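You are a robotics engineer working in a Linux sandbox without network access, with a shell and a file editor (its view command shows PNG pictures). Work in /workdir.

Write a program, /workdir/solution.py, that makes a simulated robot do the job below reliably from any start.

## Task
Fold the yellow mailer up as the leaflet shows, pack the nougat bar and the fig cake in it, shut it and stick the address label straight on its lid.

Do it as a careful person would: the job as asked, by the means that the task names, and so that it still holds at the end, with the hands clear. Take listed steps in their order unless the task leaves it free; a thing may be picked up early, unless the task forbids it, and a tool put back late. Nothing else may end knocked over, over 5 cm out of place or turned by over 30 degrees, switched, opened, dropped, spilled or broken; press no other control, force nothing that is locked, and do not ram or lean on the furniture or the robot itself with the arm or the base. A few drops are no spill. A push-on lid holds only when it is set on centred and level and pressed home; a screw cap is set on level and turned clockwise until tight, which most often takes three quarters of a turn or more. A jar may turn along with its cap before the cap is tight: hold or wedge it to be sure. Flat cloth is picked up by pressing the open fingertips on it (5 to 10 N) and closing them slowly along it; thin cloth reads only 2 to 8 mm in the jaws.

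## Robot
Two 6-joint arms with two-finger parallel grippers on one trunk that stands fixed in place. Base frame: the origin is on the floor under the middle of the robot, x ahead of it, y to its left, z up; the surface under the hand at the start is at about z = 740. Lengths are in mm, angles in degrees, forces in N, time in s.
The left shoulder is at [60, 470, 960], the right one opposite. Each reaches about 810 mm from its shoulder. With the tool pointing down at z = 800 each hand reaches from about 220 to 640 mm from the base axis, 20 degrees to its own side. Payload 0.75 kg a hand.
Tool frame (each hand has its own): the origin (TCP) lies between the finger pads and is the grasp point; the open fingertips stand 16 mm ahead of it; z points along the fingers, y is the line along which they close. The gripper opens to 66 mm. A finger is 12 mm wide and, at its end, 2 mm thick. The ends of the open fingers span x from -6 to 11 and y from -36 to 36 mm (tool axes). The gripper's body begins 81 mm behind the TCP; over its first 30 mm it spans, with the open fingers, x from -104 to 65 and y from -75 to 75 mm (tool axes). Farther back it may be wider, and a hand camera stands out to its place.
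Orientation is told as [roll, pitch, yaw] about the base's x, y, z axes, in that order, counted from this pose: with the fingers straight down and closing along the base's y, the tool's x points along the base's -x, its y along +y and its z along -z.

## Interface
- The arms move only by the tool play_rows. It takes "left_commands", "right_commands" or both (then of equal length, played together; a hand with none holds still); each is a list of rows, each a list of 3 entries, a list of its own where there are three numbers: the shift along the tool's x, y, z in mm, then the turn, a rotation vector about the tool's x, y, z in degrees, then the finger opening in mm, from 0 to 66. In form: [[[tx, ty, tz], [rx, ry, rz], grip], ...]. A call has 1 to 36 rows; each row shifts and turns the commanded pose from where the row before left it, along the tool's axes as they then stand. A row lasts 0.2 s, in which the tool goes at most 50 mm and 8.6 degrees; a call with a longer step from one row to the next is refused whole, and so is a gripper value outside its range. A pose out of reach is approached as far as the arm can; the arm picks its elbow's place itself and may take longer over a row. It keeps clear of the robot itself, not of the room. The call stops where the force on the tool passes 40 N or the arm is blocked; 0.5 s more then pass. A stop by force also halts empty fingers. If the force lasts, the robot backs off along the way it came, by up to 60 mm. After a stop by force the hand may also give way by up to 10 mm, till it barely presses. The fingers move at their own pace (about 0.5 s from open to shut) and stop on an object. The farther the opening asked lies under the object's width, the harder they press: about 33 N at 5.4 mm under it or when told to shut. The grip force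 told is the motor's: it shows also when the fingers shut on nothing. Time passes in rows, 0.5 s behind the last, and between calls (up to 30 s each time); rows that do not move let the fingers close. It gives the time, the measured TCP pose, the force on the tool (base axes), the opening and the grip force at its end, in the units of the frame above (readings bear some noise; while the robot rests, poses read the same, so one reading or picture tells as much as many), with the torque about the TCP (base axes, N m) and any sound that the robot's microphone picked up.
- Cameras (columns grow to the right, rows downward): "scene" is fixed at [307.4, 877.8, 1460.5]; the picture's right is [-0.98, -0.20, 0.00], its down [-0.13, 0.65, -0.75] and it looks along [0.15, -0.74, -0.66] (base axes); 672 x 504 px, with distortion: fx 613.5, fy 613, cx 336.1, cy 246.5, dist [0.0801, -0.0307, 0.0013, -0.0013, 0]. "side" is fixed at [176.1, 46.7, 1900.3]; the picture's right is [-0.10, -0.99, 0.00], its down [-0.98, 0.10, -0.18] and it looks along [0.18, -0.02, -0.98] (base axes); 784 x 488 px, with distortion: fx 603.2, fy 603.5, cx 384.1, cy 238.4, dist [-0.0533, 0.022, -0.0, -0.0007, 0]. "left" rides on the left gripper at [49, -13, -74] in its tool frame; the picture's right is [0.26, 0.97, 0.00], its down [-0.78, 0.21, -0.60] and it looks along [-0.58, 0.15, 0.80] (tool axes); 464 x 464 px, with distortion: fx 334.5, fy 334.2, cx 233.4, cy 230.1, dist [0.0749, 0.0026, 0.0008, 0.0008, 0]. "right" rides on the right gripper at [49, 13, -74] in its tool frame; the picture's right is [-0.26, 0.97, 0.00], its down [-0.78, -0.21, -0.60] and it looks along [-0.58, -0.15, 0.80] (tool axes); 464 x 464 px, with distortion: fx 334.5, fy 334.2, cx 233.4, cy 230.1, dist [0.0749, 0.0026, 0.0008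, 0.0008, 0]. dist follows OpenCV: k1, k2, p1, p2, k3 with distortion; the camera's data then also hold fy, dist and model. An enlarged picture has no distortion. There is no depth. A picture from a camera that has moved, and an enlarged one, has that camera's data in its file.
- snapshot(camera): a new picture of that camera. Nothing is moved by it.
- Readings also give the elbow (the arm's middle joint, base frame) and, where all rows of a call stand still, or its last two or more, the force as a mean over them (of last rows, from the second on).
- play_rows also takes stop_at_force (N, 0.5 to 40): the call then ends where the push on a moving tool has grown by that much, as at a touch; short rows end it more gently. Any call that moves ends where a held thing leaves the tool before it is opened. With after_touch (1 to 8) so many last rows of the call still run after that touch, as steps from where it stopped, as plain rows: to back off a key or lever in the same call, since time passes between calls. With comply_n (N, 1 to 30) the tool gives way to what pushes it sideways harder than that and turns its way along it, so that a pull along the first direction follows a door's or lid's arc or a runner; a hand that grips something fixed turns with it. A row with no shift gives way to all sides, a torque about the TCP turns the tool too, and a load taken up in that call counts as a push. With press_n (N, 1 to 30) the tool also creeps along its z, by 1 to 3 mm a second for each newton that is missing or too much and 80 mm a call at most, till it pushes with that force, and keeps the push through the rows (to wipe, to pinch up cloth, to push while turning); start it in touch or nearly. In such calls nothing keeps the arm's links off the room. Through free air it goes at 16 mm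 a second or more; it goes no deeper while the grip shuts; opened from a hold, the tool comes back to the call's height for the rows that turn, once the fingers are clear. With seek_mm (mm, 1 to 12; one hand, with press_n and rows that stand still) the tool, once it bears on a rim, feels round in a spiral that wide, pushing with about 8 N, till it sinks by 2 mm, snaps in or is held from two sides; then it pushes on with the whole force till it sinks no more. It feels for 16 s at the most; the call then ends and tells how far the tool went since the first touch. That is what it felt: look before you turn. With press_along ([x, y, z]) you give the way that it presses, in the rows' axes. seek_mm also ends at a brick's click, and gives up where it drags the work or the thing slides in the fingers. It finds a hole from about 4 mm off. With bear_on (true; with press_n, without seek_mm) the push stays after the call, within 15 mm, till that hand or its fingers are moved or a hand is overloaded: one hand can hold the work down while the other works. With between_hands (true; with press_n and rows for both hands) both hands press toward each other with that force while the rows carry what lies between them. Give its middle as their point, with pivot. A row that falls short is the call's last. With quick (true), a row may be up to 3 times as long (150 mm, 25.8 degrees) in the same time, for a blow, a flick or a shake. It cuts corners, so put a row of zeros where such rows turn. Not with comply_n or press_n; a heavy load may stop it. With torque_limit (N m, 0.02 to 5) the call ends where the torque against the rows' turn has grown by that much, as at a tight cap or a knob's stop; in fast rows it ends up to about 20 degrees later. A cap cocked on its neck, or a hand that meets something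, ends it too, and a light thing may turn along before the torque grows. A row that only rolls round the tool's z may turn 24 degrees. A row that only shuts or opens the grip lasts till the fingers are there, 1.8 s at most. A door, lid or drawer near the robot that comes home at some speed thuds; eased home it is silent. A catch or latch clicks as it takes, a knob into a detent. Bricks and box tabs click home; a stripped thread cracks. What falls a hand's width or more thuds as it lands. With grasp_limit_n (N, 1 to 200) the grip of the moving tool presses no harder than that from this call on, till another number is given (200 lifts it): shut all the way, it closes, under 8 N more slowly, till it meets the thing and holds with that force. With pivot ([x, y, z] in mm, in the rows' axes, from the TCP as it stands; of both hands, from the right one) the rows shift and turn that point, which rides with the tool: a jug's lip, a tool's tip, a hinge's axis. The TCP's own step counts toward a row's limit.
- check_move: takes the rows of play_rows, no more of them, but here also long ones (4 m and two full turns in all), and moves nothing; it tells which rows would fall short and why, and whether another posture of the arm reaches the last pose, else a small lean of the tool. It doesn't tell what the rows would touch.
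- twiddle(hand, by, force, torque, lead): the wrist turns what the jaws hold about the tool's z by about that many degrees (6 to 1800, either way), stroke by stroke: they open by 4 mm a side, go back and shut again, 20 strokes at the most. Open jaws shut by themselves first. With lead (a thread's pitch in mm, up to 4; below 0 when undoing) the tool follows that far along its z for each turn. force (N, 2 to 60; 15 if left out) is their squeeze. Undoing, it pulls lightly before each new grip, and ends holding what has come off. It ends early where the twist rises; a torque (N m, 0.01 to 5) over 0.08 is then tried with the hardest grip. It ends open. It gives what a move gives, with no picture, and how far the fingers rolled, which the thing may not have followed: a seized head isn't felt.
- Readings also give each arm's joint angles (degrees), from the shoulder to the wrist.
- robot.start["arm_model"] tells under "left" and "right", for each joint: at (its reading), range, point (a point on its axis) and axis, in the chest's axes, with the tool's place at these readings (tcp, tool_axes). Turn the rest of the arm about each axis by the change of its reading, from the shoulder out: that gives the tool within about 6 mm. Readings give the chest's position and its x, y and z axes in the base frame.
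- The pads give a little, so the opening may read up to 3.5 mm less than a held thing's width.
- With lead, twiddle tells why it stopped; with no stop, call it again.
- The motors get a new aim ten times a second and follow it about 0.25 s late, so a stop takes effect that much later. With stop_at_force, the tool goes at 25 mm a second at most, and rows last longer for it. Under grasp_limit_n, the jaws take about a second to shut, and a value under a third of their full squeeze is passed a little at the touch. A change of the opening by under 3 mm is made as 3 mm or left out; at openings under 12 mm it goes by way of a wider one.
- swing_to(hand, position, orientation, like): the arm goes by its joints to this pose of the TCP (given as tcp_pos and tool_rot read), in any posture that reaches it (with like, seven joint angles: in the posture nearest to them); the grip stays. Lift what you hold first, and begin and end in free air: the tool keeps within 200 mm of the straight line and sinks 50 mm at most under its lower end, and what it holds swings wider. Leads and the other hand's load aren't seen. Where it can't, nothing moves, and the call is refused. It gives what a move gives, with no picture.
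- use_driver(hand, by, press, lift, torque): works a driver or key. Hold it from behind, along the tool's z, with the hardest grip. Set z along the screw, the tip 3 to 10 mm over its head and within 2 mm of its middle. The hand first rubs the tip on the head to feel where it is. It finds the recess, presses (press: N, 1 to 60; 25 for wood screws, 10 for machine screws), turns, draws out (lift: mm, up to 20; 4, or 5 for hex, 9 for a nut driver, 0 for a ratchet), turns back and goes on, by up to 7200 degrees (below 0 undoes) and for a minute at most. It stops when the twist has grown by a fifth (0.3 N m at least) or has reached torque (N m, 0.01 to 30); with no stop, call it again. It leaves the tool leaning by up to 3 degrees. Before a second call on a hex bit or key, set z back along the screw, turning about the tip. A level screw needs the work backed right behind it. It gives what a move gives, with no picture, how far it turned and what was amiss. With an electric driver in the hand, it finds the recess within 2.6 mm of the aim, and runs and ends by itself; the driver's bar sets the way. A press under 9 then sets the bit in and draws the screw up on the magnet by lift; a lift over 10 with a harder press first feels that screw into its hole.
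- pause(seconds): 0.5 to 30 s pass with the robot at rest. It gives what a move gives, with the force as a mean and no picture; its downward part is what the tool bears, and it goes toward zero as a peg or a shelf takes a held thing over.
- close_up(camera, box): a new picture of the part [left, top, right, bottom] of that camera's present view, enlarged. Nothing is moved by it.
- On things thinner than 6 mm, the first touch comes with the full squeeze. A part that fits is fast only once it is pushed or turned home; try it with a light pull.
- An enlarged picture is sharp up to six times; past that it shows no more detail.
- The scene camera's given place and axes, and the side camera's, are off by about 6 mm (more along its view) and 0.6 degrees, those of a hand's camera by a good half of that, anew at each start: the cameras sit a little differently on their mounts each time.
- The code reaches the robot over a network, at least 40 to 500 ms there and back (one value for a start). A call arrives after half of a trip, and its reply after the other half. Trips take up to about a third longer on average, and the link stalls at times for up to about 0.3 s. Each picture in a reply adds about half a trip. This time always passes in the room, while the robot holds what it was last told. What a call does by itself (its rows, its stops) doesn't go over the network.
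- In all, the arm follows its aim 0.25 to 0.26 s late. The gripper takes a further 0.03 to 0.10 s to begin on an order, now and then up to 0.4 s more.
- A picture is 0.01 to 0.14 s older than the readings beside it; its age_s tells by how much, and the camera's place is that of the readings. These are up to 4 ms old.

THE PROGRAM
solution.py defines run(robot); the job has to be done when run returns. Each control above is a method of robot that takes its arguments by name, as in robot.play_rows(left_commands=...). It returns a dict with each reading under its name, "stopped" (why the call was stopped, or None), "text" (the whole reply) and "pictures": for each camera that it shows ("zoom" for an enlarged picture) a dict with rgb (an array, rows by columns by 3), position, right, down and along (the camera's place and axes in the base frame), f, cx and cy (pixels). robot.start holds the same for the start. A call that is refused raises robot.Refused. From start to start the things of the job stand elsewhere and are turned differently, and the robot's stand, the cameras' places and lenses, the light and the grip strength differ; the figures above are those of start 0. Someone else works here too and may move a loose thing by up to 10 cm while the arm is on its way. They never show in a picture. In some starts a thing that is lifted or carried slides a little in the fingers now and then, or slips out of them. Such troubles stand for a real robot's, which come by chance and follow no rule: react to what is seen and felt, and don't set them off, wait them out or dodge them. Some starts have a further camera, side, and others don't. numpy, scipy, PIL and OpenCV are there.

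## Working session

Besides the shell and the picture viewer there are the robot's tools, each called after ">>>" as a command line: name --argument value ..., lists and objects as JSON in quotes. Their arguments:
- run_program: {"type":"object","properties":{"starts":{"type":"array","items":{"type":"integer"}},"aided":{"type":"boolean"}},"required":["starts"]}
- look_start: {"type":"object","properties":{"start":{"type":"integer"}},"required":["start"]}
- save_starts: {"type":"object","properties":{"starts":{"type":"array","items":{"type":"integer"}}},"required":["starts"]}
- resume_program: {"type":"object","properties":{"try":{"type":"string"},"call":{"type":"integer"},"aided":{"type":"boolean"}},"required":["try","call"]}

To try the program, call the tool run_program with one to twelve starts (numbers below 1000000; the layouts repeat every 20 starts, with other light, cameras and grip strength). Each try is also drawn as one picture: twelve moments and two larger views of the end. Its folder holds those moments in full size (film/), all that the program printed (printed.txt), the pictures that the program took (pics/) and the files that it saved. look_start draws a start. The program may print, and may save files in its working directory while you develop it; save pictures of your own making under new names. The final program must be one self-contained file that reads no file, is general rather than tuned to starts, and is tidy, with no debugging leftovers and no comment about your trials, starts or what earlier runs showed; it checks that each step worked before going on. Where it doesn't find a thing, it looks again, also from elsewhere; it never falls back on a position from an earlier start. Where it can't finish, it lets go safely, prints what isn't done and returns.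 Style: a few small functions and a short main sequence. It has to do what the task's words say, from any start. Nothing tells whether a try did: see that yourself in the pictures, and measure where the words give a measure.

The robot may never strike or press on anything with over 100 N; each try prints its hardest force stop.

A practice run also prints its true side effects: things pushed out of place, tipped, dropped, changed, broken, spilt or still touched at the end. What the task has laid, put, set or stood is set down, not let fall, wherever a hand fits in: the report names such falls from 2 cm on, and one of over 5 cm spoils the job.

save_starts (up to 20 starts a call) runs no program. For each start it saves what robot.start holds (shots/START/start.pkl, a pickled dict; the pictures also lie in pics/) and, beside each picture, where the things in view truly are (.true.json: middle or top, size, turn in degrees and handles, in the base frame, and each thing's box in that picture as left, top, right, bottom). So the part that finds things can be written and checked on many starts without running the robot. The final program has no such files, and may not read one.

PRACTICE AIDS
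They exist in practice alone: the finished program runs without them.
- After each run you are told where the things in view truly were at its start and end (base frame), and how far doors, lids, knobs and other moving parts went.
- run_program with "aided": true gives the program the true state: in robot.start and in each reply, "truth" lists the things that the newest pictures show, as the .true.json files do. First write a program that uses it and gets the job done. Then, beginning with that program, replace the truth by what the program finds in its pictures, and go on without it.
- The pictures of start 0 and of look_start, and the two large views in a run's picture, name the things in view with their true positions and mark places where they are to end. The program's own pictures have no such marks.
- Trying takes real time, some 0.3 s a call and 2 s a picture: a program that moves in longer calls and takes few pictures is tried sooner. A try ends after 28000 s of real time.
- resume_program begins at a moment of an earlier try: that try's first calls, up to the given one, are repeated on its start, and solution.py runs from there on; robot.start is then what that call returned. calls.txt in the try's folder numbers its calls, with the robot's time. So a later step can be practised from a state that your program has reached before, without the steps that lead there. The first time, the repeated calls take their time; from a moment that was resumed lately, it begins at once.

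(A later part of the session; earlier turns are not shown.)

```bash
cd /workdir && cat dev/motion.py dev/kin.py dev/model.py
```

```text
import numpy as np, pickle, cv2
from scipy.spatial.transform import Rotation as Rot
R0=np.diag([-1.,1,-1])
HANDS=('left','right')
def rpy2R(r): return Rot.from_euler('xyz',r,degrees=True).as_matrix()@R0
def R2rpy(R): return Rot.from_matrix(R@R0).as_euler('xyz',degrees=True).tolist()
def rv(v): return Rot.from_rotvec(np.array(v,float),degrees=True).as_matrix()
def logR(R): return Rot.from_matrix(R).as_rotvec(degrees=True)
def unit(v): v=np.array(v,float); return v/np.linalg.norm(v)
def T(p,R):
    M=np.eye(4); M[:3,:3]=R; M[:3,3]=p; return M
def frame(z,y=None,x=None):
    z=unit(z)
    if y is not None:
        x=unit(np.cross(y,z)); y=np.cross(z,x)
    else:
        y=unit(np.cross(z,x)); x=np.cross(y,z)
    return np.array([x,y,z]).T
class Bot:
    def __init__(s,robot):
        s.robot=robot; s.r=robot.start; s.log=[]
        s.cmd={h:s.read(h) for h in HANDS}
        s.grip={h:s.r[h+'_width'] for h in HANDS}
    def read(s,h): return T(s.r[h+'_tcp_pos'],rpy2R(s.r[h+'_tool_rot']))
    def swing(s,h,M,**k):
        s.r=s.robot.swing_to(hand=h,position=[float(v) for v in M[:3,3]],orientation=R2rpy(M[:3,:3]),**k); s.cmd[h]=M.copy(); return s.r
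    def play(s,paths,**k):
        """paths: hand -> list of (pose, grip), one per row"""
        n=len(next(iter(paths.values())))
        for i in range(0,n,36):
            a={}
            for h,P in paths.items():
                rows=[]
                for M,g in P[i:i+36]:
                    D=np.linalg.inv(s.cmd[h])@M
                    rows.append([D[:3,3].tolist(),logR(D[:3,:3]).tolist(),float(g)]); s.cmd[h]=M.copy(); s.grip[h]=g
                a[h+'_commands']=rows
            s.r=s.robot.play_rows(**a,**k)
            if s.r['stopped']:
                print('STOPPED',s.r['stopped']); break
        return s.r
    def go(s,step=40,turn=8,wait=0,kw={},**tg):
        """tg: hand -> pose | (pose,grip) | list of these"""
        W={}
        for h,v in tg.items():
            v=v if isinstance(v,list) else [v]; g=s.grip[h]; W[h]=[(s.cmd[h],g)]
            for w in v:
                if isinstance(w,tuple): w,g=w
                W[h].append((w,g))
        n=max(len(w) for w in W.values())
        for w in W.values(): w+= [w[-1]]*(n-len(w))
        P={h:[] for h in W}
        for i in range(1,n):
            k=1
            for w in W.values():
                A,B=w[i-1][0],w[i][0]
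                k=max(k,int(np.ceil(max(np.linalg.norm(B[:3,3]-A[:3,3])/step,np.linalg.norm(logR(A[:3,:3].T@B[:3,:3]))/turn))))
            for h,w in W.items():
                A,B=w[i-1][0],w[i][0]; d=logR(A[:3,:3].T@B[:3,:3])
                for j in range(1,k+1): P[h].append((T(A[:3,3]+(B[:3,3]-A[:3,3])*j/k,A[:3,:3]@rv(d*j/k)),w[i][1]))
        for h in P: P[h]+=[P[h][-1]]*wait
        return s.play(P,**kw)
    def show(s,h,tag=''):
        M=s.read(h); C=s.cmd[h]
        print(tag,h[0],'t',s.r['time'],'cmd',C[:3,3].round(1),'err',(M[:3,3]-C[:3,3]).round(1),'rot',logR(M[:3,:3]@C[:3,:3].T).round(1),'F',s.r.get(h+'_mean force',s.r[h+'_force']),'w',s.r[h+'_width'])
    def snap(s,cam,tag=''):
        r=s.robot.snapshot(camera=cam); p=r['pictures'][cam]
        s.log.append(dict(tag=tag,cam=cam,pic=p,r={k:v for k,v in s.r.items() if k not in('pictures','text')},truth=r.get('truth'),cmd={h:s.cmd[h].copy() for h in HANDS}))
        return p
    def zoom(s,cam,X,half,tag=''):
        p=s.robot.start['pictures'][cam]; d=np.array(X,float)-p['position']; z=d@p['along']; h=half*p['f']/z
        c=p['cx']+p['f']*(d@p['right'])/z,p['cy']+p['f']*(d@p['down'])/z
        H,W=p['rgb'].shape[:2]
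        r=s.robot.close_up(camera=cam,box=[float(max(0,c[0]-h*W/H)),float(max(0,c[1]-h)),float(min(W,c[0]+h*W/H)),float(min(H,c[1]+h))])
        s.log.append(dict(tag=tag,cam=cam+'zoom',pic=r['pictures']['zoom'],r={k:v for k,v in s.r.items() if k not in('pictures','text')},truth=r.get('truth'),cmd={h:s.cmd[h].copy() for h in HANDS}))
        return r
    def save(s): pickle.dump((s.robot.start,s.log),open('log.pkl','wb'))
SIDE={'left':1,'right':-1}
QLO=np.array([-175,-104,2,-175,-105,-175.]); QHI=np.array([175,70,178,175,126,175.])
def Rz(a): c,s=np.cos(np.radians(a)),np.sin(np.radians(a)); return np.array([[c,-s,0],[s,c,0],[0,0,1]])
def Ry(a): c,s=np.cos(np.radians(a)),np.sin(np.radians(a)); return np.array([[c,0,s],[0,1,0],[-s,0,c]])
def Rx(a): c,s=np.cos(np.radians(a)),np.sin(np.radians(a)); return np.array([[1,0,0],[0,c,-s],[0,s,c]])
L1=np.hypot(60,300); OFF=np.degrees(np.arctan2(60,300)); L2=300.; L3=199.7
def chain(h,q):
    sg=SIDE[h]; S=np.array([60,sg*470,960.])
    A=Rz(-sg*q[0]); B=A@Ry(q[1]); E=S+B@[60,0,300]; C=B@Ry(q[2]); W=E+C[:,2]*L2
    D=C@Rz(-sg*q[3]); R=D@Ry(q[4])@Rz(-sg*q[5])
    return T(W+R[:,2]*L3,R),[S,S,E,W,W,W],[-sg*A[:,2],A[:,1],A[:,1],-sg*C[:,2],D[:,1],-sg*R[:,2]]
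def fk(h,q): return chain(h,q)[0]
def jac(h,q):
    M,P,A=chain(h,q)
    return np.array([np.r_[np.cross(a,M[:3,3]-p),a] for p,a in zip(P,A)]).T
def ik(h,M,near=None):
    sg=SIDE[h]; w=M[:3,3]-M[:3,2]*L3-[60,sg*470,960.]
    q1=-sg*np.degrees(np.arctan2(w[1],w[0])); r=np.hypot(w[0],w[1]); d=np.linalg.norm(w)
    c=(d*d-L1*L1-L2*L2)/(2*L1*L2)
    if abs(c)>1: return None
    bend=np.arccos(c); up=np.arctan2(r,w[2])-np.arctan2(L2*np.sin(bend),L1+L2*np.cos(bend))
    q2=np.degrees(up)-OFF; q3=np.degrees(bend)+OFF
    G=(Rz(-sg*q1)@Ry(q2+q3)).T@M[:3,:3]
    a=np.degrees(np.arctan2(G[1,2],G[0,2])); b=np.degrees(np.arccos(np.clip(G[2,2],-1,1))); c=np.degrees(np.arctan2(G[2,1],-G[2,0]))
    q=np.array([q1,q2,q3,-sg*a,b,-sg*c])
    if near is not None:
        o=np.array([q1,q2,q3,-sg*a+180,-b,-sg*c+180])
        for v in (q,o): v[[3,5]]=near[[3,5]]+(v[[3,5]]-near[[3,5]]+180)%360-180
        if np.abs(o-near).sum()<np.abs(q-near).sum(): q=o
    return q
def q6(v): return np.array(v)[[0,1,3,4,5,6]]
TABLE=740.
THICK=2.8
def mirror(P): return [(-x,y) for x,y in P[::-1]]
def both(P): return P+mirror(P)
# name: (parent, hinge point, hinge axis, outline counter-clockwise in the flat blank)
PANELS={'base':(None,None,None,both([(98.2,-59),(98.2,59)])),
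 'front':('base',(0,-59),(-1,0),both([(0,-108.5),(5,-109.8),(8.7,-113.5),(10,-118.5),(95,-118.5),(95,-59)])),
 'back':('base',(0,59),(1,0),both([(95,59),(95,118)])),
 'lid':('back',(0,118),(1,0),both([(87,118),(87,232.5)])),
 'tuck':('lid',(0,232.5),(1,0),both([(82.3,232.5),(82.3,264.5),(80.8,272.2),(76.4,278.6),(70,283),(62.3,284.5)]))}
for _s,_n in ((1,'R'),(-1,'L')):
    _m=(lambda P:P) if _s>0 else mirror
    _ear=[(95,62),(145.7,62),(149.7,66),(149.7,99.5),(124,113.7),(95,115.5)]
    PANELS.update({
     'outer'+_n:('base',(_s*98.2,0),(0,-_s),_m([(98.2,-60.4),(157.2,-60.4),(157.2,60.4),(98.2,60.4)])),
     'top'+_n:('outer'+_n,(_s*157.2,0),(0,-_s),_m([(157.2,-56.2),(164,-56.2),(164,56.2),(157.2,56.2)])),
     'inner'+_n:('top'+_n,(_s*164,0),(0,-_s),_m([(164,-56.2),(220.6,-53),(220.6,53),(164,56.2)])),
     'bear'+_n:('back',(_s*95,0),(0,-_s),_m(_ear)),
     'fear'+_n:('front',(_s*95,0),(0,-_s),_m([(x,-y) for x,y in _ear[::-1]])),
     'wing'+_n:('lid',(_s*87,0),(0,-_s),_m([(87,119.5),(95,121.5),(104,126.5),(113,134.5),(123,147),(136.5,167.5),(136.5,207),(87,225)]))})
def panel_frames(ang):
    F={'base':np.eye(4)}
    for n,(par,pt,ax,_) in PANELS.items():
        if par:
            R=rv(np.array([*ax,0.])*ang.get(n,0)); c=np.array([*pt,THICK/2]); F[n]=F[par]@T(c-R@c,R)
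    return F
def box_pose(x,y,yaw): return T([x,y,TABLE],Rz(yaw))
def xf(M,P): return np.asarray(P,float)@M[:3,:3].T+M[:3,3]
class Cam:
    def __init__(s,p,pose=None):
        s.rgb=p['rgb']; s.h,s.w=s.rgb.shape[:2]
        s.f=np.array([p['f'],p.get('fy',p['f'])]); s.c=np.array([p['cx'],p['cy']]); s.dist=np.array(p.get('dist',np.zeros(5)),float)
        u,_,v=np.linalg.svd(np.array([p['right'],p['down'],p['along']]).T)
        s.told=T(p['position'],u@v); s.pose=s.told if pose is None else pose
    def project(s,P,pose=None):
        M=s.pose if pose is None else pose
        X=(np.asarray(P,float)-M[:3,3])@M[:3,:3]; z=np.maximum(X[...,2],1e-3)
        x,y=np.clip(X[...,0]/z,-2,2),np.clip(X[...,1]/z,-2,2); r=x*x+y*y; k1,k2,p1,p2,k3=s.dist
        m=np.minimum(r,1.3); g=1+k1*m+k2*m*m+k3*m**3
        return np.stack([x*g+2*p1*x*y+p2*(r+2*x*x),y*g+p1*(r+2*y*y)+2*p2*x*y],-1)*s.f+s.c
    def rays(s,uv):
        K=np.array([[s.f[0],0,s.c[0]],[0,s.f[1],s.c[1]],[0,0,1]])
        n=cv2.undistortPoints(np.asarray(uv,float).reshape(-1,1,2),K,s.dist)[:,0]
        return np.c_[n,np.ones(len(n))]@s.pose[:3,:3].T
    def on_plane(s,uv,z):
        d=s.rays(uv); return s.pose[:3,3]+d*((z-s.pose[2,3])/d[:,2])[:,None]
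def sample(im,uv):
    uv=np.asarray(uv,np.float32)
    return cv2.remap(im,uv[...,0],uv[...,1],cv2.INTER_LINEAR,borderMode=cv2.BORDER_REPLICATE)
def yellowness(c):
    c=np.asarray(c,np.float32); return (np.minimum(c[...,0],c[...,1])-c[...,2])/(c.sum(-1)+40)
def edge_points(step=5):
    out=[]
    for n,(_,_,_,P) in PANELS.items():
        P=np.array(P,float)
        for a,b in zip(P,np.roll(P,-1,0)):
            L=np.linalg.norm(b-a)
            if L<4: continue
            t=(b-a)/L; k=max(1,int((L-3)/step))
            for i in range(k): out.append((n,a+(b-a)*(i+.5)/k,t))
    return np.array([o[0] for o in out]),np.array([o[1] for o in out]),np.array([o[2] for o in out])
EN,EP,ET=edge_points()
def _free():
    out=EP+np.c_[ET[:,1],-ET[:,0]]*4
    return np.array([all(cv2.pointPolygonTest(np.array(v[3],np.float32),(float(p[0]),float(p[1])),False)<0 for v in PANELS.values()) for p in out])
FLAT=_free()
def flat_edges(cam,B,pose,reach):
    """matches the flat blank's outline to the picture: points, image normals, found places"""
    n3=np.c_[ET[FLAT,1],-ET[FLAT,0],np.zeros(FLAT.sum())]@B[:3,:3].T
    P=xf(B,np.c_[EP[FLAT],np.zeros(FLAT.sum())])
    facing=((pose[:3,3]-P)*n3).sum(1)>0
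    P[:,2]+=np.where(facing,0,THICK)
    uv=cam.project(P,pose); t=cam.project(P+np.cross([0,0,1],n3),pose)-uv
    n=np.c_[t[:,1],-t[:,0]]; n/=np.linalg.norm(n,axis=1)[:,None]+1e-9
    n*=np.sign(((cam.project(P+n3,pose)-uv)*n).sum(1))[:,None]
    s=np.arange(-reach-4,reach+4.1,.5)
    C=sample(cam.rgb.astype(np.float32),uv[:,None]+n[:,None]*s[None,:,None])
    Y=C[...,0]-C[...,2]*.7-C[...,1]*.3
    k=6; g=Y[:,:-4]-Y[:,4:]; g=g[:,k-2:-(k-2)]
    ins=C[:,:-2*k]; outs=C[:,2*k:]
    ok=(yellowness(ins)>.2)&(outs[...,1]>outs[...,0]*1.1)&(outs[...,1]>22)
    g0=np.where(ok,g,0); i=(g0/(1+(s[k:-k]/(reach*1.5))**2)).argmax(1); r=np.arange(len(i))
    w=np.clip(g[r[:,None],np.clip(i[:,None]+np.arange(-3,4),0,g.shape[1]-1)],0,None)**2
    d=s[k:-k][i]+(w*np.arange(-3,4)*.5).sum(1)/(w.sum(1)+1e-6)
    q=uv+n*d[:,None]
    good=(g0[r,i]>10)&(q>4).all(1)&(q[:,0]<cam.w-5)&(q[:,1]<cam.h-5)&(((P-pose[:3,3])@pose[:3,2])>30)
    return P[good],n[good],q[good],good
def nudge(M,x,c=None):
    c=M[:3,3] if c is None else c; R=rv(x[3:6]); return T(c-R@c+x[:3],R)@M
def fit_camera(cam,B,pose,reaches=(30,20,10,5,3),sig=(15,4),pivot=None):
    from scipy.optimize import least_squares
    x=np.zeros(6); W=np.repeat(1/np.array(sig,float),3)
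    for reach in reaches:
        P,n,q,good=flat_edges(cam,B,nudge(pose,x,pivot),reach)
        sc=max(.4,reach/6)
        f=lambda x:np.r_[((cam.project(P,nudge(pose,x,pivot))-q)*n).sum(1)/sc,x*W]
        s=least_squares(f,x,loss='cauchy',max_nfev=20); x=s.x
    e=s.fun[:-6]*sc
    cov=np.linalg.inv(s.jac.T@s.jac+1e-9*np.eye(6))
    return nudge(pose,x,pivot),dict(n=int((abs(e)<1).sum()),all=len(e),rms=float(np.median(abs(e))) if len(e) else 9,sd=np.sqrt(np.diag(cov)),e=e,good=good,x=x,cov=cov)
def draw(cam,B,ang={},pose=None,im=None,s=1):
    im=cv2.resize(cam.rgb[...,::-1],None,fx=s,fy=s) if im is None else im
    F=panel_frames(ang)
    for n,v in PANELS.items():
        P=np.array(v[3]+v[3][:1],float); P=np.concatenate([np.linspace(a,b,8) for a,b in zip(P,P[1:])])
        uv=(cam.project(xf(B@F[n],np.c_[P,np.full(len(P),THICK)]),pose)+.5)*s-.5
        cv2.polylines(im,[np.round(uv*16).astype(np.int32)],False,(255,0,255),1,cv2.LINE_AA,4)
    return im
```

```bash
cd /workdir && cat dev/sense.py dev/bot.py dev/harness.py exp/p0.py exp/e17.py build.sh last.sh replay.sh
```

```text
from scipy.optimize import least_squares
def find_blank(cams,px=5.):
    """coarse pose of the flat blank from the fixed cameras"""
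    X,Y=np.meshgrid(np.arange(-150,950,px),np.arange(-550,650,px),indexing='ij')
    P=np.stack([X,Y,0*X+TABLE+THICK],-1); vote=np.zeros(X.shape,np.float32)
    for c in cams:
        uv=c.project(P); C=sample(cv2.GaussianBlur(c.rgb,(0,0),1),uv).astype(np.float32)
        seen=(uv>0).all(-1)&(uv[...,0]<c.w)&(uv[...,1]<c.h)
        vote+=seen*((yellowness(C)>.24)*1.-((C[...,1]>C[...,0]*1.25)&(C[...,1]>35)))
    best=(-1e9,); k=int(310/px)
    for yaw in range(0,360,3):
        t=np.zeros((2*k+1,2*k+1),np.float32)
        for v in PANELS.values():
            q=np.array(v[3])@Rz(yaw)[:2,:2].T/px+k
            cv2.fillPoly(t,[np.round(q[:,::-1]*16).astype(np.int32)],1,shift=4)
        m=cv2.matchTemplate(vote,t,cv2.TM_CCORR); i,j=np.unravel_index(m.argmax(),m.shape)
        if m[i,j]>best[0]: best=(m[i,j],X[i+k,j+k],Y[i+k,j+k],yaw)
    return np.array(best[1:],float),best[0]*px*px
def sag(h,q):
    M,P,A=chain(h,q); pts=[(P[1]+P[2])/2,(P[2]+P[3])/2,P[3]+M[:3,2]*85]
    return np.array([sum(np.cross(p-P[j],[0,0,-.0085])@A[j] for p in pts[k:]) for j,k in enumerate((0,0,1,2,2,2))])
ARM_SD=np.r_[1.5,1.5,1.5,4,2,3, 0,.08,.08,.2,.3,0, 6,6,6,.5,.5,.5, 3,3,3,.35,.35,.35]
def diff(A,B,c):
    E=A@np.linalg.inv(B); return np.r_[xf(E,c)-c,logR(E[:3,:3])]
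def pose6(x): return T(x[:3],rv(x[3:6]))
class Rig:
    """where the hands and cameras truly are, given their readings"""
    def __init__(s,start,blank):
        s.arm={h:np.zeros(24) for h in HANDS}; s.blank=blank
        s.fixed={n:Cam(p).told for n,p in start['pictures'].items() if n not in HANDS}; s.told=dict(s.fixed)
        s.views=[]; s.fixed_views=[]
    def tool(s,h,q,x=None,g=None):
        x=s.arm[h] if x is None else x
        g=sag(h,q) if g is None else g
        return nudge(fk(h,q+x[:6]+x[6:12]*g),x[12:18],np.array([350,0,800.]))
    def joints(s,h,M,near=None):
        N=M
        for _ in range(4):
            q=ik(h,N,near)
            if q is None: return None
            near=q; N=N@np.linalg.inv(s.tool(h,q))@M
        return ik(h,N,near)
    def camera(s,h,q,mount,x=None,g=None):
        x=s.arm[h] if x is None else x
        return s.tool(h,q,x,g)@nudge(mount,x[18:24])
    def solve(s):
        def res(y):
            B=box_pose(*y[:3]); o=[y[3:27],y[27:51]]; x={'left':y[3:27]*ARM_SD,'right':y[27:51]*ARM_SD}
            for h,q,g,mount,rel,c,W in s.views:
                o.append(W@diff(np.linalg.inv(B)@s.camera(h,q,mount,x[h],g),rel,c))
            for n,rel in s.fixed_views:
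                o.append(diff(B@rel,s.told[n],s.told[n][:3,3])/[8,8,10,.6,.6,.6])
            return np.concatenate(o)
        y=np.r_[s.blank,s.arm['left']/(ARM_SD+1e-9),s.arm['right']/(ARM_SD+1e-9)]
        r=least_squares(res,y,loss='soft_l1',f_scale=2,max_nfev=12); y=r.x
        s.blank=y[:3]; s.arm={'left':y[3:27]*ARM_SD,'right':y[27:51]*ARM_SD}
        for n,rel in s.fixed_views: s.fixed[n]=box_pose(*y[:3])@rel
        return r
    def add_fixed(s,n,pic):
        c=Cam(pic); B=box_pose(*s.blank); k=c.f[0]/600
        pose,i=fit_camera(c,B,s.fixed[n],reaches=(12*k,8*k,5,3,3),sig=(20,1.5),pivot=B[:3,3])
        s.fixed_views.append((n,np.linalg.inv(B)@pose)); return i
    def add_view(s,h,q,M,pic):
        c=Cam(pic); mount=np.linalg.inv(M)@c.told; B=box_pose(*s.blank); Bi=np.linalg.inv(B)
        pose,i=fit_camera(c,B,s.camera(h,q,mount),pivot=M[:3,3],reaches=(30,20,10,5,3),sig=(20,5))
        if i['n']>40 and i['n']>.8*i['all']:
            A=np.kron(np.eye(2),Bi[:3,:3]); cov=A@i['cov']@A.T+np.diag([.5,.5,.5,.1,.1,.1])**2
            s.views.append((h,q,sag(h,q),mount,Bi@pose,xf(Bi,M[:3,3]),np.linalg.cholesky(np.linalg.inv(cov)).T))
        return i
def blend(A,B,t): return T(A[:3,3]+(B[:3,3]-A[:3,3])*t,A[:3,:3]@rv(logR(A[:3,:3].T@B[:3,:3])*t))
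def gap(A,B): return np.linalg.norm(A[:3,3]-B[:3,3]),np.linalg.norm(logR(A[:3,:3].T@B[:3,:3]))
KP=np.array([2.8,3.6,6.5,1.,2.2,.25])
class Fail(Exception): pass
class Arms:
    def __init__(s,robot,rig):
        s.robot=robot; s.rig=rig; s.r=robot.start; s.log=[]; s.calls=0; s.strict=False; s.dry=False; s.moved=[]
        s.q={h:s.read(h) for h in HANDS}      # where the joints are meant to be
        s.sent={h:s.q[h].copy() for h in HANDS}  # what the motors were told
        s.grip={h:s.r[h+'_width'] for h in HANDS}
        s.lag={h:np.array([[.2,.85,.4,.3,.35,.3],[-.2,-1.45,-.55,-.3,-.45,-.3]]) for h in HANDS}
        s.way={h:np.zeros(6) for h in HANDS}; s.load={h:np.zeros(3) for h in HANDS}
    def told(s,h): return T(s.r[h+'_tcp_pos'],rpy2R(s.r[h+'_tool_rot']))
    def read(s,h):
        q=q6(s.r[h+'_joint angles']).astype(float); M=s.told(h); W=np.array([1,1,1,2,2,2.])
        J=jac(h,q); J[:3]*=np.pi/180; e=diff(M,fk(h,q),M[:3,3])
        return q+np.linalg.lstsq(np.r_[J*W[:,None],np.eye(6)*2],np.r_[e*W,np.zeros(6)],rcond=None)[0]
    def at(s,h): return s.rig.tool(h,s.read(h))
    def aim(s,h): return s.rig.tool(h,s.q[h])
    def force(s,h): return np.array(s.r.get(h+'_mean force',s.r[h+'_force']))
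    def send(s,Q,**k):
        """Q: hand -> [(motor angles, grip)] one per row"""
        rows={h:[] for h in Q}; last={h:s.sent[h] for h in Q}; ends={h:[] for h in Q}
        for i in range(len(next(iter(Q.values())))):
            A={h:fk(h,last[h]) for h in Q}; B={h:fk(h,Q[h][i][0]) for h in Q}
            n=max(1,*[int(np.ceil(max(np.array(gap(A[h],B[h]))/[49,8.5]))) for h in Q])
            for h in Q:
                for j in range(n):
                    D=np.linalg.inv(blend(A[h],B[h],j/n))@blend(A[h],B[h],(j+1)/n)
                    rows[h].append([D[:3,3].tolist(),logR(D[:3,:3]).tolist(),float(Q[h][i][1])])
                last[h]=Q[h][i][0]
        n=len(rows[h])
        for i in range(0,n,36):
            s.r=s.robot.play_rows(**{h+'_commands':v[i:i+36] for h,v in rows.items()},**k); s.calls+=1
            if s.r['stopped'] or 'short' in s.r['text']:
                print('STOP',s.calls,s.r['stopped'],[l for l in s.r['text'].split('\n') if 'short' in l])
                for h in Q: s.q[h]=s.read(h); s.sent[h]=s.q[h].copy(); s.grip[h]=Q[h][-1][1]; s.load[h]=np.zeros(3)
                if s.strict: raise Fail('stopped')
                return False
        for h in Q: s.sent[h]=last[h]; s.grip[h]=Q[h][-1][1]
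        return True
    def run(s,Q,wait=0,**k):
        """Q: hand -> [(joint angles, grip)]; adds the lead that friction needs"""
        out={}; s.moved=list(Q)
        for h,P in Q.items():
            out[h]=[]; prev=s.q[h]
            for q,g,F in P+[P[-1]]*wait:
                if (q<QLO).any() or (q>QHI).any(): raise Fail('joint limit %s %s'%(h,q.round()))
                s.way[h]=np.clip(s.way[h]+(q-prev)/.25,-1,1); prev=q; w=s.way[h]
                out[h].append((q+s.lag[h][0]*(1+w)/2+s.lag[h][1]*(1-w)/2+jac(h,q)[:3].T@F/1000/KP,g)); s.load[h]=F
            s.q[h]=prev
        return s.send(out,**k)
    def plan(s,h,M,near):
        q=s.rig.joints(h,M,near)
        if q is None: raise Fail('out of reach %s %s'%(h,M[:3,3].round()))
        return q
    def go(s,step=25,turn=7,wait=0,kw={},joint=False,**tg):
        W={}
        for h,v in tg.items():
            g=s.grip[h]; W[h]=[(s.aim(h),g,s.load[h])]
            for w in (v if isinstance(v,list) else [v]):
                F=np.zeros(3)
                if isinstance(w,tuple):
                    if len(w)>2: F=np.array(w[2],float)
                    w,g=w[:2]
                W[h].append((W[h][-1][0] if w is None else w,g,F))
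        n=max(len(w) for w in W.values())
        for w in W.values(): w+=[w[-1]]*(n-len(w))
        Q={h:[] for h in W}; q={h:s.q[h] for h in W}; s.rowsof=[]
        for i in range(1,n):
            k=max(1,*[int(np.ceil(max(np.array(gap(w[i-1][0],w[i][0]))/[step,turn])-1e-3)) for w in W.values()],*[int(np.linalg.norm(w[i][2]-w[i-1][2])/6+.99) for w in W.values()])
            if joint:
                end={h:s.plan(h,w[i][0],None) for h,w in W.items()}
                k=max(k,*[int(np.abs(end[h]-q[h]).max()/turn) for h in W])
            s.rowsof+=[i-1]*k
            for h,w in W.items():
                q0=q[h]
                for j in range(1,k+1):
                    q[h]=q0+(end[h]-q0)*j/k if joint else s.plan(h,blend(w[i-1][0],w[i][0],j/k),q[h])
                    Q[h].append((q[h],w[i][1],w[i-1][2]+(w[i][2]-w[i-1][2])*j/k))
        return s.run(Q,wait,**kw)
    def follow(s,box,fn,values,**k):
        W={}; s.states=[]
        for v in values:
            for h,w in fn(v).items(): W.setdefault(h,[]).append(w)
            s.states.append((box.B.copy(),dict(box.ang)))
        return s.go(**W,**k)
    def settle(s,*hands,tol=1.2,tries=4):
        for _ in range(tries):
            Q={}
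            for h in hands:
                e=s.q[h]-s.read(h)
                if np.linalg.norm(s.at(h)[:3,3]-s.aim(h)[:3,3])<tol: continue
                t=s.sent[h]+e
                for j in range(6):
                    if abs(e[j])>.12 and e[j]*s.way[h][j]<=0:
                        s.way[h][j]=np.sign(e[j]); t[j]=s.q[h][j]+s.lag[h][int(e[j]<0),j]*.8
                Q[h]=[(t,s.grip[h])]
            if not Q: break
            s.send(Q)
    def show(s,h,tag=''):
        M=s.at(h); C=s.aim(h)
        note(tag,h[0],'#',s.calls,'aim',C[:3,3].round(1),'err',(M[:3,3]-C[:3,3]).round(1),'rot',logR(M[:3,:3]@C[:3,:3].T).round(1),'F',s.force(h),'w',s.r[h+'_width'])
    def keep(s,cam,r,tag):
        s.calls+=1; p=next(iter(r['pictures'].values()))
        s.log.append(dict(tag=tag,cam=cam,pic=p,r={k:v for k,v in s.r.items() if k not in('pictures','text')},truth=r.get('truth'),q={h:s.read(h) for h in HANDS},call=s.calls))
        if 'truth' in r: s.r['truth']=r['truth']
        return p
    def snap(s,cam,tag=''): return s.keep(cam,s.robot.snapshot(camera=cam),tag)
    def zoom(s,cam,P,tag='',margin=10):
        c=Cam(s.robot.start['pictures'][cam],s.rig.fixed.get(cam)); uv=c.project(P)
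        lo=np.maximum(uv.min(0)-margin,0); hi=np.minimum(uv.max(0)+margin,[c.w,c.h])
        return s.keep(cam,s.robot.close_up(camera=cam,box=[*lo.tolist(),*hi.tolist()]),tag)
NOTES=open('notes.txt','w')
def note(*a): print(*a,file=NOTES,flush=True)
np.set_printoptions(precision=1,suppress=True,linewidth=200)
def tilted(h,tilt,az,roll):
    """tool leaning by tilt toward az (0: away from its shoulder), roll as the last joint's"""
    sg=SIDE[h]; d=Rz(sg*(az-58))@[1.,0,0]; z=np.cos(np.radians(tilt))*np.array([0,0,-1])+np.sin(np.radians(tilt))*d
    return frame(z,x=-d-[0,0,.3])@Rz(-sg*roll)
PARK={h:T([330,SIDE[h]*400,1000],tilted(h,0,0,-60)) for h in HANDS}
def calibrate(robot):
    fixed=[n for n in robot.start['pictures'] if n not in HANDS]
    blank,score=find_blank([Cam(robot.start['pictures'][n]) for n in fixed])
    rig=Rig(robot.start,blank); a=Arms(robot,rig)
    a.go(joint=True,step=40,**PARK)
    B=box_pose(*blank); pts=xf(B,np.c_[EP,0*EP[:,0]])
    for n in fixed:
        i=rig.add_fixed(n,a.zoom(n,pts)); note(n,i['n'],i['all'],i['rms'],i['x'],i['sd'])
    mid=xf(B,[0,50,0])
    for h in HANDS:
        sg=SIDE[h]
        for k,(tilt,az,roll,dist) in enumerate(VIEWS):
            R=tilted(h,tilt,az,roll); look=R@[-.58,.15*sg,.8]
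            p=mid-look*dist-R@[49,-13*sg,-74]; p[0]=np.clip(p[0],280,520); p[2]=max(p[2],830)
            while True:
                q=ik(h,T(p,R))
                if q is not None and q[1]<62 and q[2]>30: break
                p+=unit([60-p[0],sg*470-p[1],0])*10
            a.go(joint=True,step=40,wait=1,**{h:T(p,R)}); a.show(h); 
            i=rig.add_view(h,a.read(h),a.told(h),a.snap(h)); note('  ',a.q[h],i['n'],i['all'],i['x'],i['sd'])
            if k==1: rig.solve()
        a.go(joint=True,step=40,**{h:PARK[h]})
    r=rig.solve(); note('blank',rig.blank,r.cost,rig.arm)
    return rig,a
VIEWS=[(0,0,-30,380),(10,0,-100,340),(35,0,-125,300),(35,-50,-70,300),(-15,0,10,300),(40,55,70,300),(15,0,100,340),(30,0,150,260)]
VERBOSE=True
class Tape:
    """development only: records calls, and replays an earlier try's replies up to a call"""
    def __init__(s,robot,resume):
        s.robot=robot; s.Refused=robot.Refused; s.tape=[]; s.old=[]; s.start=robot.start
        if resume:
            s.start,old=pickle.load(open('/workdir/runs/%s/tape.pkl'%resume[0],'rb')); s.old=old[:resume[1]]
    def __getattr__(s,name):
        def call(**k):
            i=len(s.tape)
            if i<len(s.old):
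                assert s.old[i][0]==name,(i,name,s.old[i][0]); r=s.old[i][2]
            else:
                try: r=getattr(s.robot,name)(**k)
                except s.robot.Refused as e: note('REFUSED',e); raise
            s.tape.append((name,k,r)); return dict(r)
        return call
def run(robot):
    t=Tape(robot,RESUME)
    try: main(t)
    except Fail as e: print('FAIL',e); note('FAIL',e)
    finally: pickle.dump((t.start,t.tape),open('tape.pkl','wb'))
SHORT={'left inner wall':'innerL','right inner wall':'innerR','left wall top':'topL','right wall top':'topR','left outer wall':'outerL','right outer wall':'outerR','left back ear':'bearL','right back ear':'bearR','left front ear':'fearL','right front ear':'fearR','front wall':'front','back wall':'back','lid':'lid','tuck flap':'tuck','left lid wing':'wingL','right lid wing':'wingR'}
def truth(r):
    t=r.get('truth') or []; ang={SHORT[x['name'][14:]]:x['now'] for x in t if 'now' in x}
    m=[x for x in t if x['name']=='yellow mailer']
    return (m[0]['centre'],m[0]['yaw'],m[0]['tilt']) if m else None,ang
def tr(a,tag=''):
    p,ang=truth(a.r); note(tag,'#',a.calls,'t',a.r['time'],p,' '.join('%s=%.0f'%(k,ang[k]) for k in PANELS if k in ang and abs(ang[k])>.6),[l for l in a.r['text'].split('\n') if 'sound' in l or 'click' in l] or '')
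    if VERBOSE:
        for h in HANDS:
            if h in a.moved: a.show(h,'   ')
def peek(a,B,name,tag='',ang={},cam='side'):
    P=np.array(PANELS[name][3]); a.zoom(cam,xf(B@panel_frames(ang)[name],np.c_[P,0*P[:,0]]),margin=12); tr(a,tag)
def trueB(a,off=(3.5,-2.3)):
    p,_=truth(a.r); return box_pose(p[0][0]+off[0],p[0][1]+off[1],p[1])
def look(a,box,*names,hung=None):
    a.snap('side'); p,ang=truth(a.r)
    for n in names:
        if n not in ang: peek(a,box.B,n,ang=box.ang); ang.update(truth(a.r)[1])
    if hung:
        box.ang.update(ang); box.B=a.at(hung.v.near)@np.linalg.inv(hung.pose())@box.B; note('hung',box.B[:3,3],p); return
    if p is None: note('no box'); return
    B=trueB(a); note('look moved',(np.linalg.inv(box.B)@B)[:3,3],logR(box.B[:3,:3].T@B[:3,:3])); box.B=B; box.ang.update(ang)
def prefix0(robot):
    rig,a=calibrate(robot); B=box_pose(*rig.blank); a.snap('side')
    Rl=lean(20,0,180); Rr=lean(20,180,0)
    two=lambda B,z:dict(left=(B@tip([-85,0,z],Rl),0),right=(B@tip([85,0,z],Rr),0))
    a.go(joint=True,step=40,**two(B,50))
    a.go(**two(B,10)); a.settle('left','right')
    a.go(step=6,**two(B,-2))
    B=box_pose(438,33,-90); a.go(step=4,turn=1,**two(B,-2)); tr(a,'slow')
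    a.go(**two(B,50)); a.go(joint=True,step=40,**PARK); a.snap('side'); tr(a,'dragged')
    box=Box(trueB(a)); a.strict=True
    return a,box,Side(box,-1),Side(box,1)
def main(robot):
    a,box,L,R=prefix0(robot); flat=box_pose(390,30,-90)
    g=raise_front(a,L); crease_front(a,box,g,flat)
    gb=raise_back(a,R,g,flat); a.snap('scene'); a.snap('side'); tr(a,'walls')
    fold_ear(a,L,gb,'fear'); a.snap('scene'); look(a,Box(box.B)); tr(a,'fear')
    fold_ear(a,L,gb,'bear'); a.snap('scene'); look(a,Box(box.B)); tr(a,'bear')
    fold_side(a,L,gb); a.snap('scene'); look(a,Box(box.B)); tr(a,'side')
#!/bin/bash
# usage: build.sh exp.py [try call]
cat dev/motion.py dev/kin.py dev/model.py dev/sense.py dev/bot.py dev/harness.py dev/task.py exp/p0.py $1 > solution.py
if [ -n "$2" ]; then echo "RESUME=('$2',$3)" >> solution.py; else echo "RESUME=None" >> solution.py; fi
python3 -m py_compile solution.py
#!/bin/bash
d=$(ls -d runs/* | tail -1); echo $d; sed -n "/${1:-^blank}/,\$p" $d/notes.txt | tail -n +2 | uniq | sed 's/aim.*err/err/; s/ rot \[[^]]*\]//; s/ t [0-9.]* / /; s/\.0\([],]\)/\1/g; s/  */ /g' | cut -c1-200
#!/bin/bash
# replay.sh RUNDIR : runs the present solution.py on the tape of that try, offline
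cd /workdir/tmp; python3 - <<P
exec(open('/workdir/solution.py').read())
class Fake:
    Refused=Exception; start=None
    def __getattr__(s,n): raise Fail('end of tape')
RESUME=('$1',100000)
t=Tape(Fake(),RESUME)
try: main(t)
except Fail as e: print('FAIL',e)
P
sed -n "/${2:-^blank}/,\$p" notes.txt | tail -n +2 | cut -c1-230
```

```bash
cd /workdir && cat dev/clear.py dev/dry.py tmp/lib.py tmp/t.py tmp/t2.py
```

```text
from scipy.spatial import ConvexHull, cKDTree
def _box(x,y,z): return np.array([[a,b,c] for a in x for b in y for c in z],float)
def parts(h,w):
    P={}
    for s in (1,-1):
        f=[(x,s*(w/2+y),z) for z,xs,t in ((15,(-3,8),2),(-38,(-24,21),24),(-55,(-28,29),26)) for x in xs for y in (0,t)]
        P['finger%+d'%s]=np.array(f,float)
        P['root%+d'%s]=_box((-21,21),(s*(w/2+3),s*(w/2+28)),(-55,-78))
    P['rail']=_box((-28,22),(-76,76),(-77,-100))
    P['motor']=_box((-40,14),(-25,25),(-87,-137))
    P['cam']=_box((22,64),(-13*SIDE[h]-10,-13*SIDE[h]+10),(-73,-95))
    P['dummy']=np.array([(x,y,z) for x,z in ((-40,-117),(-62,-116),(-105,-97),(-115,-120),(-72,-139),(-40,-135)) for y in (-22,22)],float)
    P['wrist']=_box((-30,30),(-30,30),(-137,-230))
    return P
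_C={}
def _surf(V,d):
    H=ConvexHull(V); o=[]
    for s in H.simplices:
        a,b,c=V[s]; n=int(max(np.linalg.norm(a-b),np.linalg.norm(a-c),np.linalg.norm(b-c))/d)+1
        o+=[a+(b-a)*i/n+(c-a)*j/n for i in range(n+1) for j in range(n+1-i)]
    o=np.array(o); return o[np.unique(np.round(o/d*1.6),axis=0,return_index=True)[1]]
def hand_pts(h,w):
    k=(h,round(w))
    if k not in _C:
        P=parts(h,round(w)); S={n:np.r_[V,_surf(V,3 if 'fing' in n else 6)] for n,V in P.items()}
        _C[k]=np.concatenate(list(S.values())),np.concatenate([[n]*len(v) for n,v in S.items()])
    return _C[k]
def arm_pts(h,M):
    q=ik(h,M)
    if q is None: return np.zeros((0,3))
    _,P,_=chain(h,q); return np.linspace(P[3],P[2],16)
def poly_dist(P,poly):
    A=np.array(poly,float); Bv=np.roll(A,-1,0); D=Bv-A
    t=np.clip(((P[:,None]-A)*D).sum(-1)/((D*D).sum(-1)+1e-9),0,1); d=np.linalg.norm(P[:,None]-A-t[...,None]*D,axis=-1).min(1)
    cr=((A[:,1]>P[:,None,1])!=(Bv[:,1]>P[:,None,1]))&(P[:,None,0]<A[:,0]+(P[:,None,1]-A[:,1])*D[:,0]/(D[:,1]+1e-12))
    return np.where(cr.sum(1)%2,-d,d)
def card_gaps(h,M,w,B,ang,near=8):
    P,N=hand_pts(h,w); W=xf(M,P); out=[]
    for n,F in panel_frames(ang).items():
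        L=xf(np.linalg.inv(B@F),W); dz=np.abs(L[:,2]-THICK/2)-THICK/2; k=np.nonzero(dz<near)[0]
        if not len(k): continue
        e=poly_dist(L[k,:2],PANELS[n][3]); d=np.where(e>0,np.hypot(e,np.maximum(dz[k],0)),dz[k])
        i=d.argmin()
        if d[i]<near: out.append('%s/%s:%.0f'%(n,N[k[i]],d[i]))
    return out
def plate_gap(h,M,w):
    W=xf(M,hand_pts(h,w)[0]); return np.hypot(np.maximum(W[:,0]-172,0),np.maximum(W[:,2]-845,0)).min()
def hands_gap(Ml,wl,Mr,wr):
    A,na=hand_pts('left',wl); Bp,nb=hand_pts('right',wr); A=xf(Ml,A); Bp=xf(Mr,Bp)
    d,j=cKDTree(Bp).query(A,distance_upper_bound=80); i=d.argmin()
    best=(d[i],na[i]+'/'+nb[j[i]]) if np.isfinite(d[i]) else (80,'')
    fa,fb=arm_pts('left',Ml),arm_pts('right',Mr)
    for X,Y,r in ((fa,Bp,35),(fb,A,35),(fa,fb,70)):
        if len(X) and len(Y):
            e=cKDTree(Y).query(X)[0].min()-r
            if e<best[0]: best=(e,'forearm')
    return best
def report(B,ang,tag='',near=8,**hands):
    s=[str(tag)]
    for h,(M,w) in hands.items():
        q=ik(h,M); bad=q is None or (q<QLO+4).any() or (q>QHI-4).any() or abs(q[4])<15
        W=xf(M,hand_pts(h,w)[0])
        s.append('%s%s %s pl%.0f zmin%.0f %s'%(h[0].upper(),'!!' if bad else '',None if q is None else q.round().astype(int),min(99,plate_gap(h,M,w)),W[:,2].min()-TABLE,' '.join(card_gaps(h,M,w,B,ang,near))))
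    if len(hands)==2: s.append('hands %.0f %s'%hands_gap(*hands['left'],*hands['right']))
    print(' | '.join(s))
def render(B,ang,hands={},eye=(-.3,.6,.75),size=420,span=420,mid=None,extra=[]):
    z=-unit(eye); x=unit(np.cross(z,[0,0,1]) if abs(z[2])<.999 else [0,-1,0]); y=np.cross(z,x); Rv=np.array([x,y,z])
    mid=xf(B,[0,20,60]) if mid is None else np.array(mid); k=size/span
    im=np.full((size,size,3),(120,130,70),np.uint8); Z=np.full((size,size),1e9); gx,gy=np.meshgrid(np.arange(size),np.arange(size))
    def face(V,col,edge=False):
        U=(V-mid)@Rv.T; U[:,:2]=U[:,:2]*k+size/2; n=np.cross(V[1]-V[0],V[-1]-V[0]); 
        if len(V)>3: n=sum(np.cross(V[i]-V[0],V[i+1]-V[0]) for i in range(1,len(V)-1))
        n=n/(np.linalg.norm(n)+1e-9); nv=Rv@n
        if abs(nv[2])<.02: return
        m=np.zeros((size,size),np.uint8); pts=np.round(U[:,:2]).astype(np.int32); cv2.fillPoly(m,[pts],1)
        if edge: cv2.polylines(m,[pts],True,2)
        d=U[0,2]-((gx-U[0,0])*nv[0]+(gy-U[0,1])*nv[1])/k/nv[2]; s=(m>0)&(d<Z+(m==2)*.5); Z[s]=d[s]
        im[s]=np.array(col)*(.5+.5*abs(n@unit([.3,.5,.8]))); im[s&(m==2)]=(0,60,90)
    for n,F in panel_frames(ang).items():
        P=np.array(PANELS[n][3]); face(xf(B@F,np.c_[P,np.full(len(P),THICK/2)]),(40,210,250),True)
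    solids=[(xf(M,V),(200,120,120) if h=='left' else (120,120,220)) for h,(M,w) in hands.items() for V in parts(h,w).values()]
    for V,col in solids+[(_box((60,172),(-400,400),(820,845)),(60,60,60))]+extra:
        for s in ConvexHull(V).simplices: face(V[s],col)
    return im
def sheet(ims,cols=3,name='a.png'):
    ims=list(ims); ims+=[ims[0]*0]*(-len(ims)%cols); cv2.imwrite(name,np.vstack([np.hstack(ims[i:i+cols]) for i in range(0,len(ims),cols)]))
class IdealRig:
    def tool(s,h,q): return fk(h,q)
    def joints(s,h,M,near=None): return ik(h,M,near)
class Dry(Arms):
    """kinematic dry run: prints the least gaps of each call"""
    def __init__(s,box):
        s.rig=IdealRig(); s.box=box; s.calls=0; s.q={h:ik(h,PARK[h]) for h in HANDS}; s.grip={h:66 for h in HANDS}; s.load={h:np.zeros(3) for h in HANDS}
        s.states=None; s.ims=[]; s.r={'left_gripper_force':30,'right_gripper_force':30,'text':''}; s.eye=(-.5,.6,.7); s.near=6; s.quiet=False; s.dry=True
    def read(s,h): return s.q[h]
    def settle(s,*a,**k): pass
    def show(s,*a): pass
    def snap(s,*a): pass
    def zoom(s,*a,**k): pass
    def run(s,Q,wait=0,**k):
        s.calls+=1; n=len(next(iter(Q.values()))); G={}; pl=99; fd=99; hg=(99,''); zm={h:99 for h in Q}; qs={h:np.array([r[0] for r in Q[h]]) for h in Q}
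        for i in range(n):
            for h in Q: s.q[h],s.grip[h],s.load[h]=Q[h][i]
            if s.quiet: continue
            B,ang=(s.box.B,s.box.ang) if s.states is None else s.states[s.rowsof[i]]
            if s.states is not None and i+1<n and s.rowsof[i+1]==s.rowsof[i]: continue
            M={h:fk(h,s.q[h]) for h in HANDS}
            for h in HANDS:
                w=s.grip[h]
                for g in card_gaps(h,M[h],w,B,ang,s.near):
                    if h not in Q and 'finger' in g: continue
                    a,b=g.split(':'); a=h[0].upper()+':'+a; G[a]=min(G.get(a,99),int(b))
                if h in Q: pl=min(pl,plate_gap(h,M[h],w)); zm[h]=min(zm[h],xf(M[h],hand_pts(h,w)[0])[:,2].min()-TABLE)
            W=np.r_[xf(M['right'],hand_pts('right',s.grip['right'])[0]),arm_pts('right',M['right'])-[0,0,40]]
            fd=min(fd,np.hypot(np.maximum(W[:,1]+200,0),np.maximum(W[:,2]-817,0)).min())
            hg=min(hg,hands_gap(M['left'],s.grip['left'],M['right'],s.grip['right']))
        s.states=None
        if s.quiet: return True
        o=['#%d n%d'%(s.calls,n)]
        for h in Q:
            q=qs[h]; bad=(q<QLO+3).any() or (q>QHI-3).any() or (abs(q[:,4])<13).any()
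            o.append('%s%s%s z%.0f'%(h[0].upper(),'!!' if bad else '',str(q[-1].round().astype(int)).replace('  ',' '),zm[h])+(' j5min %.0f j2max %.0f'%(abs(q[:,4]).min(),q[:,1].max()) if bad else ''))
        if 'right' in Q and fd<45: o.append('FEEDER %.0f'%fd)
        if pl<40: o.append('PLATE %.0f'%pl)
        if hg[0]<30: o.append('HANDS %.0f %s'%hg)
        print(' '.join(o),' '.join('%s:%d'%kv for kv in G.items()))
        return True
    def pic(s,eye=None,**k): s.ims.append(render(s.box.B,s.box.ang,{h:(fk(h,s.q[h]),s.grip[h]) for h in HANDS},eye or s.eye,**{'size':340,**k}))
def tr(a,tag=''):
    if not a.quiet: print('   --',tag)
def look(a,box,*k,**kw): pass
def note(*a): pass
import os
os.chdir('/workdir/tmp')
for f in ('motion','kin','model','sense','bot','harness','task'): exec(open('/workdir/dev/%s.py'%f).read())
exec(open('/workdir/dev/clear.py').read())
exec(open('/workdir/dev/dry.py').read())
exec(open('/workdir/tmp/lib.py').read())
box=Box(box_pose(425,30,-90)); a=Dry(box); L=Side(box,-1); R=Side(box,1); a.quiet=True; flat=box_pose(390,30,-90)
g=raise_front(a,L);  crease_front(a,box,g,flat);  gb=raise_back(a,R,g,flat); a.pic(); a.quiet=False; box.ang['front']=74
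fold_ear(a,L,gb,'fear'); a.pic(); fold_ear(a,L,gb,'bear'); a.pic()
exec(open('/workdir/tmp/lib.py').read())
box=Box(box_pose(425,30,-90)); a=Dry(box); L=Side(box,-1); R=Side(box,1); a.quiet=True; flat=box_pose(390,30,-90)
g=raise_front(a,L);  crease_front(a,box,g,flat); a.quiet=False; gb=raise_back(a,R,g,flat)
```

```bash
cd /workdir && ls runs/033_start11 runs/033_start11/pics | head -50; ls tmp | head -80; cat runs/033_start11/notes.txt | tail -40 | cut -c1-220
```

```text
runs/033_start11:
calls.txt
film
film.png
notes.txt
pics
printed.txt
solution.py
tape.pkl

runs/033_start11/pics:
123_side.json
123_side.png
133_scene.json
133_scene.png
134_side.json
134_side.png
142_scene.json
142_scene.png
143_side.json
143_side.png
153_side.json
153_side.png
155_side.json
155_side.png
157_side.json
157_side.png
159_side.json
159_side.png
162_side.json
162_side.png
166_scene.json
166_scene.png
167_side.json
167_side.png
a.png
carve0.py
carve1.py
k1.py
k2.py
lay.py
lib.py
maps.py
notes.txt
rect.py
s1.py
sc0.png
sc1.png
sc2.png
sc3.png
sc4.png
stiff.py
stiff2.py
t.py
t2.py
v1.py
v2.py
v3.py
v4.py
v5.py
vox.npy
    l # 102 aim [528.7 176.4 773.8] err [ 1.5  0.9 -2.5] rot [ 0.1 -0.1  0.2] F [-9.7  4.2  5.6] w 0.0
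ear over # 103 t 226.3 ([457.0, 25.0, 742.0], -90.0, 0) back=90 wingR=1 topL=1 bearL=140 fearL=1 
    l # 103 aim [489.9 106.2 773.8] err [ 0.5 -0.6 -3.5] rot [0.2 0.3 0.1] F [-7.2  6.8  6.4] w 0.0
ear free # 106 t 231.0 ([457.0, 25.0, 742.0], -90.0, 0) back=90 fearR=-1 wingR=1 topL=1 bearL=72 
    l # 106 aim [459.9 180.7 876.5] err [ 2.4  0.4 -0.6] rot [0.  0.  0.1] F [ 7.9 -2.8 -5.7] w 0.0
look moved [ 9. 11.  0.] [0. 0. 0.]
bear # 108 t 231.0 ([457.0, 25.0, 742.0], -90.0, 0) back=90 fearR=-1 wingR=1 topL=1 bearL=72 
    l # 108 aim [459.9 180.7 876.5] err [ 2.4  0.4 -0.6] rot [0.  0.  0.1] F [ 7.9 -2.8 -5.7] w 0.0
tipped # 109 t 234.3 ([440.0, 34.0, 759.0], -90.0, 17) back=76 wingR=1 topL=1 bearL=72 
    r # 109 aim [498.9 -58.1 820.6] err [-0.9  0.3 -6.5] rot [-0.3  1.  -0.4] F [11.1  4.6 -6.9] w 2.0
at edge # 111 t 240.4 ([440.0, 33.0, 760.0], -90.0, 18) back=76 fearR=-1 wingR=1 bearL=72 
    l # 111 aim [488.  253.4 754.8] err [ 3.5  3.6 -1.8] rot [-0.2  0.1  0.1] F [-8.6  6.4  5.5] w 0.0
lowered # 113 t 244.6 ([438.0, 30.0, 742.0], -88.0, 0) back=85 fearR=-1 wingR=1 outerL=2 topL=14 innerL=13 bearL=72 
    r # 113 aim [509.9 -58.1 780.3] err [-2.3 -1.  -1.3] rot [-0.1  1.5  0.4] F [-15.7 -12.   23.3] w 2.0
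half # 114 t 247.1 ([440.0, 32.0, 742.0], -88.0, 0) back=86 wingR=1 topL=16 innerL=-1 bearL=72 
    l # 114 aim [453.6 193.  844.3] err [ 1.6 -0.5  0.3] rot [-0.2 -0.2  0. ] F [ 1.3  1.  -6.3] w 0.0
up # 115 t 249.6 ([440.0, 32.0, 742.0], -88.0, 0) back=86 wingR=1 topL=16 bearL=72 
    l # 115 aim [431.4 133.  840.8] err [ 2.4 -0.   0.2] rot [-0.2 -0.1 -0.2] F [-5.3  4.9  2.5] w 59.8
75 # 116 t 251.2 ([440.0, 32.0, 742.0], -88.0, 0) front=72 back=86 wingR=1 topL=16 bearL=72 
    l # 116 aim [430.4 117.1 822.7] err [ 0.6  0.7 -2.1] rot [ 0.   0.  -0.3] F [ 2.2 -0.2  3.8] w 57.1
look moved [ 2. -6.  0.] [0. 0. 2.]
100 # 118 t 253.1 ([440.0, 32.0, 742.0], -88.0, 0) front=72 back=86 wingR=1 topL=16 bearL=72 
    l # 118 aim [429.5 112.3 805.6] err [ 0.7  0.3 -1.3] rot [ 0.2  0.1 -0.3] F [-6.5  7.5  2.8] w 54.1
look moved [ 2. -6.  0.] [0. 0. 2.]
125 # 120 t 254.9 ([440.0, 32.0, 742.0], -88.0, 0) front=72 back=86 wingR=1 topL=16 innerL=-1 bearL=72 
    l # 120 aim [428.6 113.6 792.8] err [ 1.2  1.  -1.2] rot [ 0.4  0.1 -0.1] F [-6.  8.  4.] w 42.8
look moved [ 2. -6.  0.] [0. 0. 2.]
150 # 122 t 256.8 ([440.0, 32.0, 742.0], -88.0, 0) front=72 back=86 wingR=1 topL=16 innerL=-1 bearL=72 
    l # 122 aim [428.4 118.2 785.4] err [ 1.5  1.3 -1.4] rot [ 0.3 -0.  -0.1] F [-5.5  7.1  2.8] w 29.2
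look moved [ 2. -6.  0.] [0. 0. 2.]
180 # 124 t 258.7 ([440.0, 32.0, 742.0], -88.0, 0) front=72 back=86 wingR=1 topL=16 innerL=-1 bearL=72 
    l # 124 aim [428.4 125.7 782.8] err [ 0.4  2.2 -3.9] rot [ 0.3  0.  -0.1] F [ 5.7 -7.2 -4.5] w 11.6
look moved [ 2. -6.  0.] [0. 0. 2.]
squeezed # 126 t 260.6 ([440.0, 32.0, 742.0], -88.0, 0) front=72 back=86 wingR=1 topL=16 innerL=-1 bearL=72 
    l # 126 aim [428.4 125.7 782.8] err [ 0.8  2.5 -3.6] rot [ 0.3  0.  -0.1] F [ 2.7 -3.9 -4.5] w 0.0
open # 127 t 262.2 ([440.0, 32.0, 742.0], -88.0, 0) front=72 back=86 wingR=1 topL=16 innerL=-1 bearL=72 
    l # 127 aim [428.4 125.7 782.8] err [ 0.6  2.4 -3.1] rot [ 0.3  0.  -0.1] F [ 0.9 -1.7 -4.8] w 29.9
look moved [ 2. -6.  0.] [-0. -0.  2.]
side # 130 t 263.5 ([440.0, 32.0, 742.0], -88.0, 0) back=86 wingR=1 topL=16 bearL=72 
    l # 130 aim [402.2 125.7 847.7] err [ 0.9  1.4 -2.6] rot [ 0.3  0.2 -0.1] F [ 7.  -8.9 -4.4] w 29.9
```

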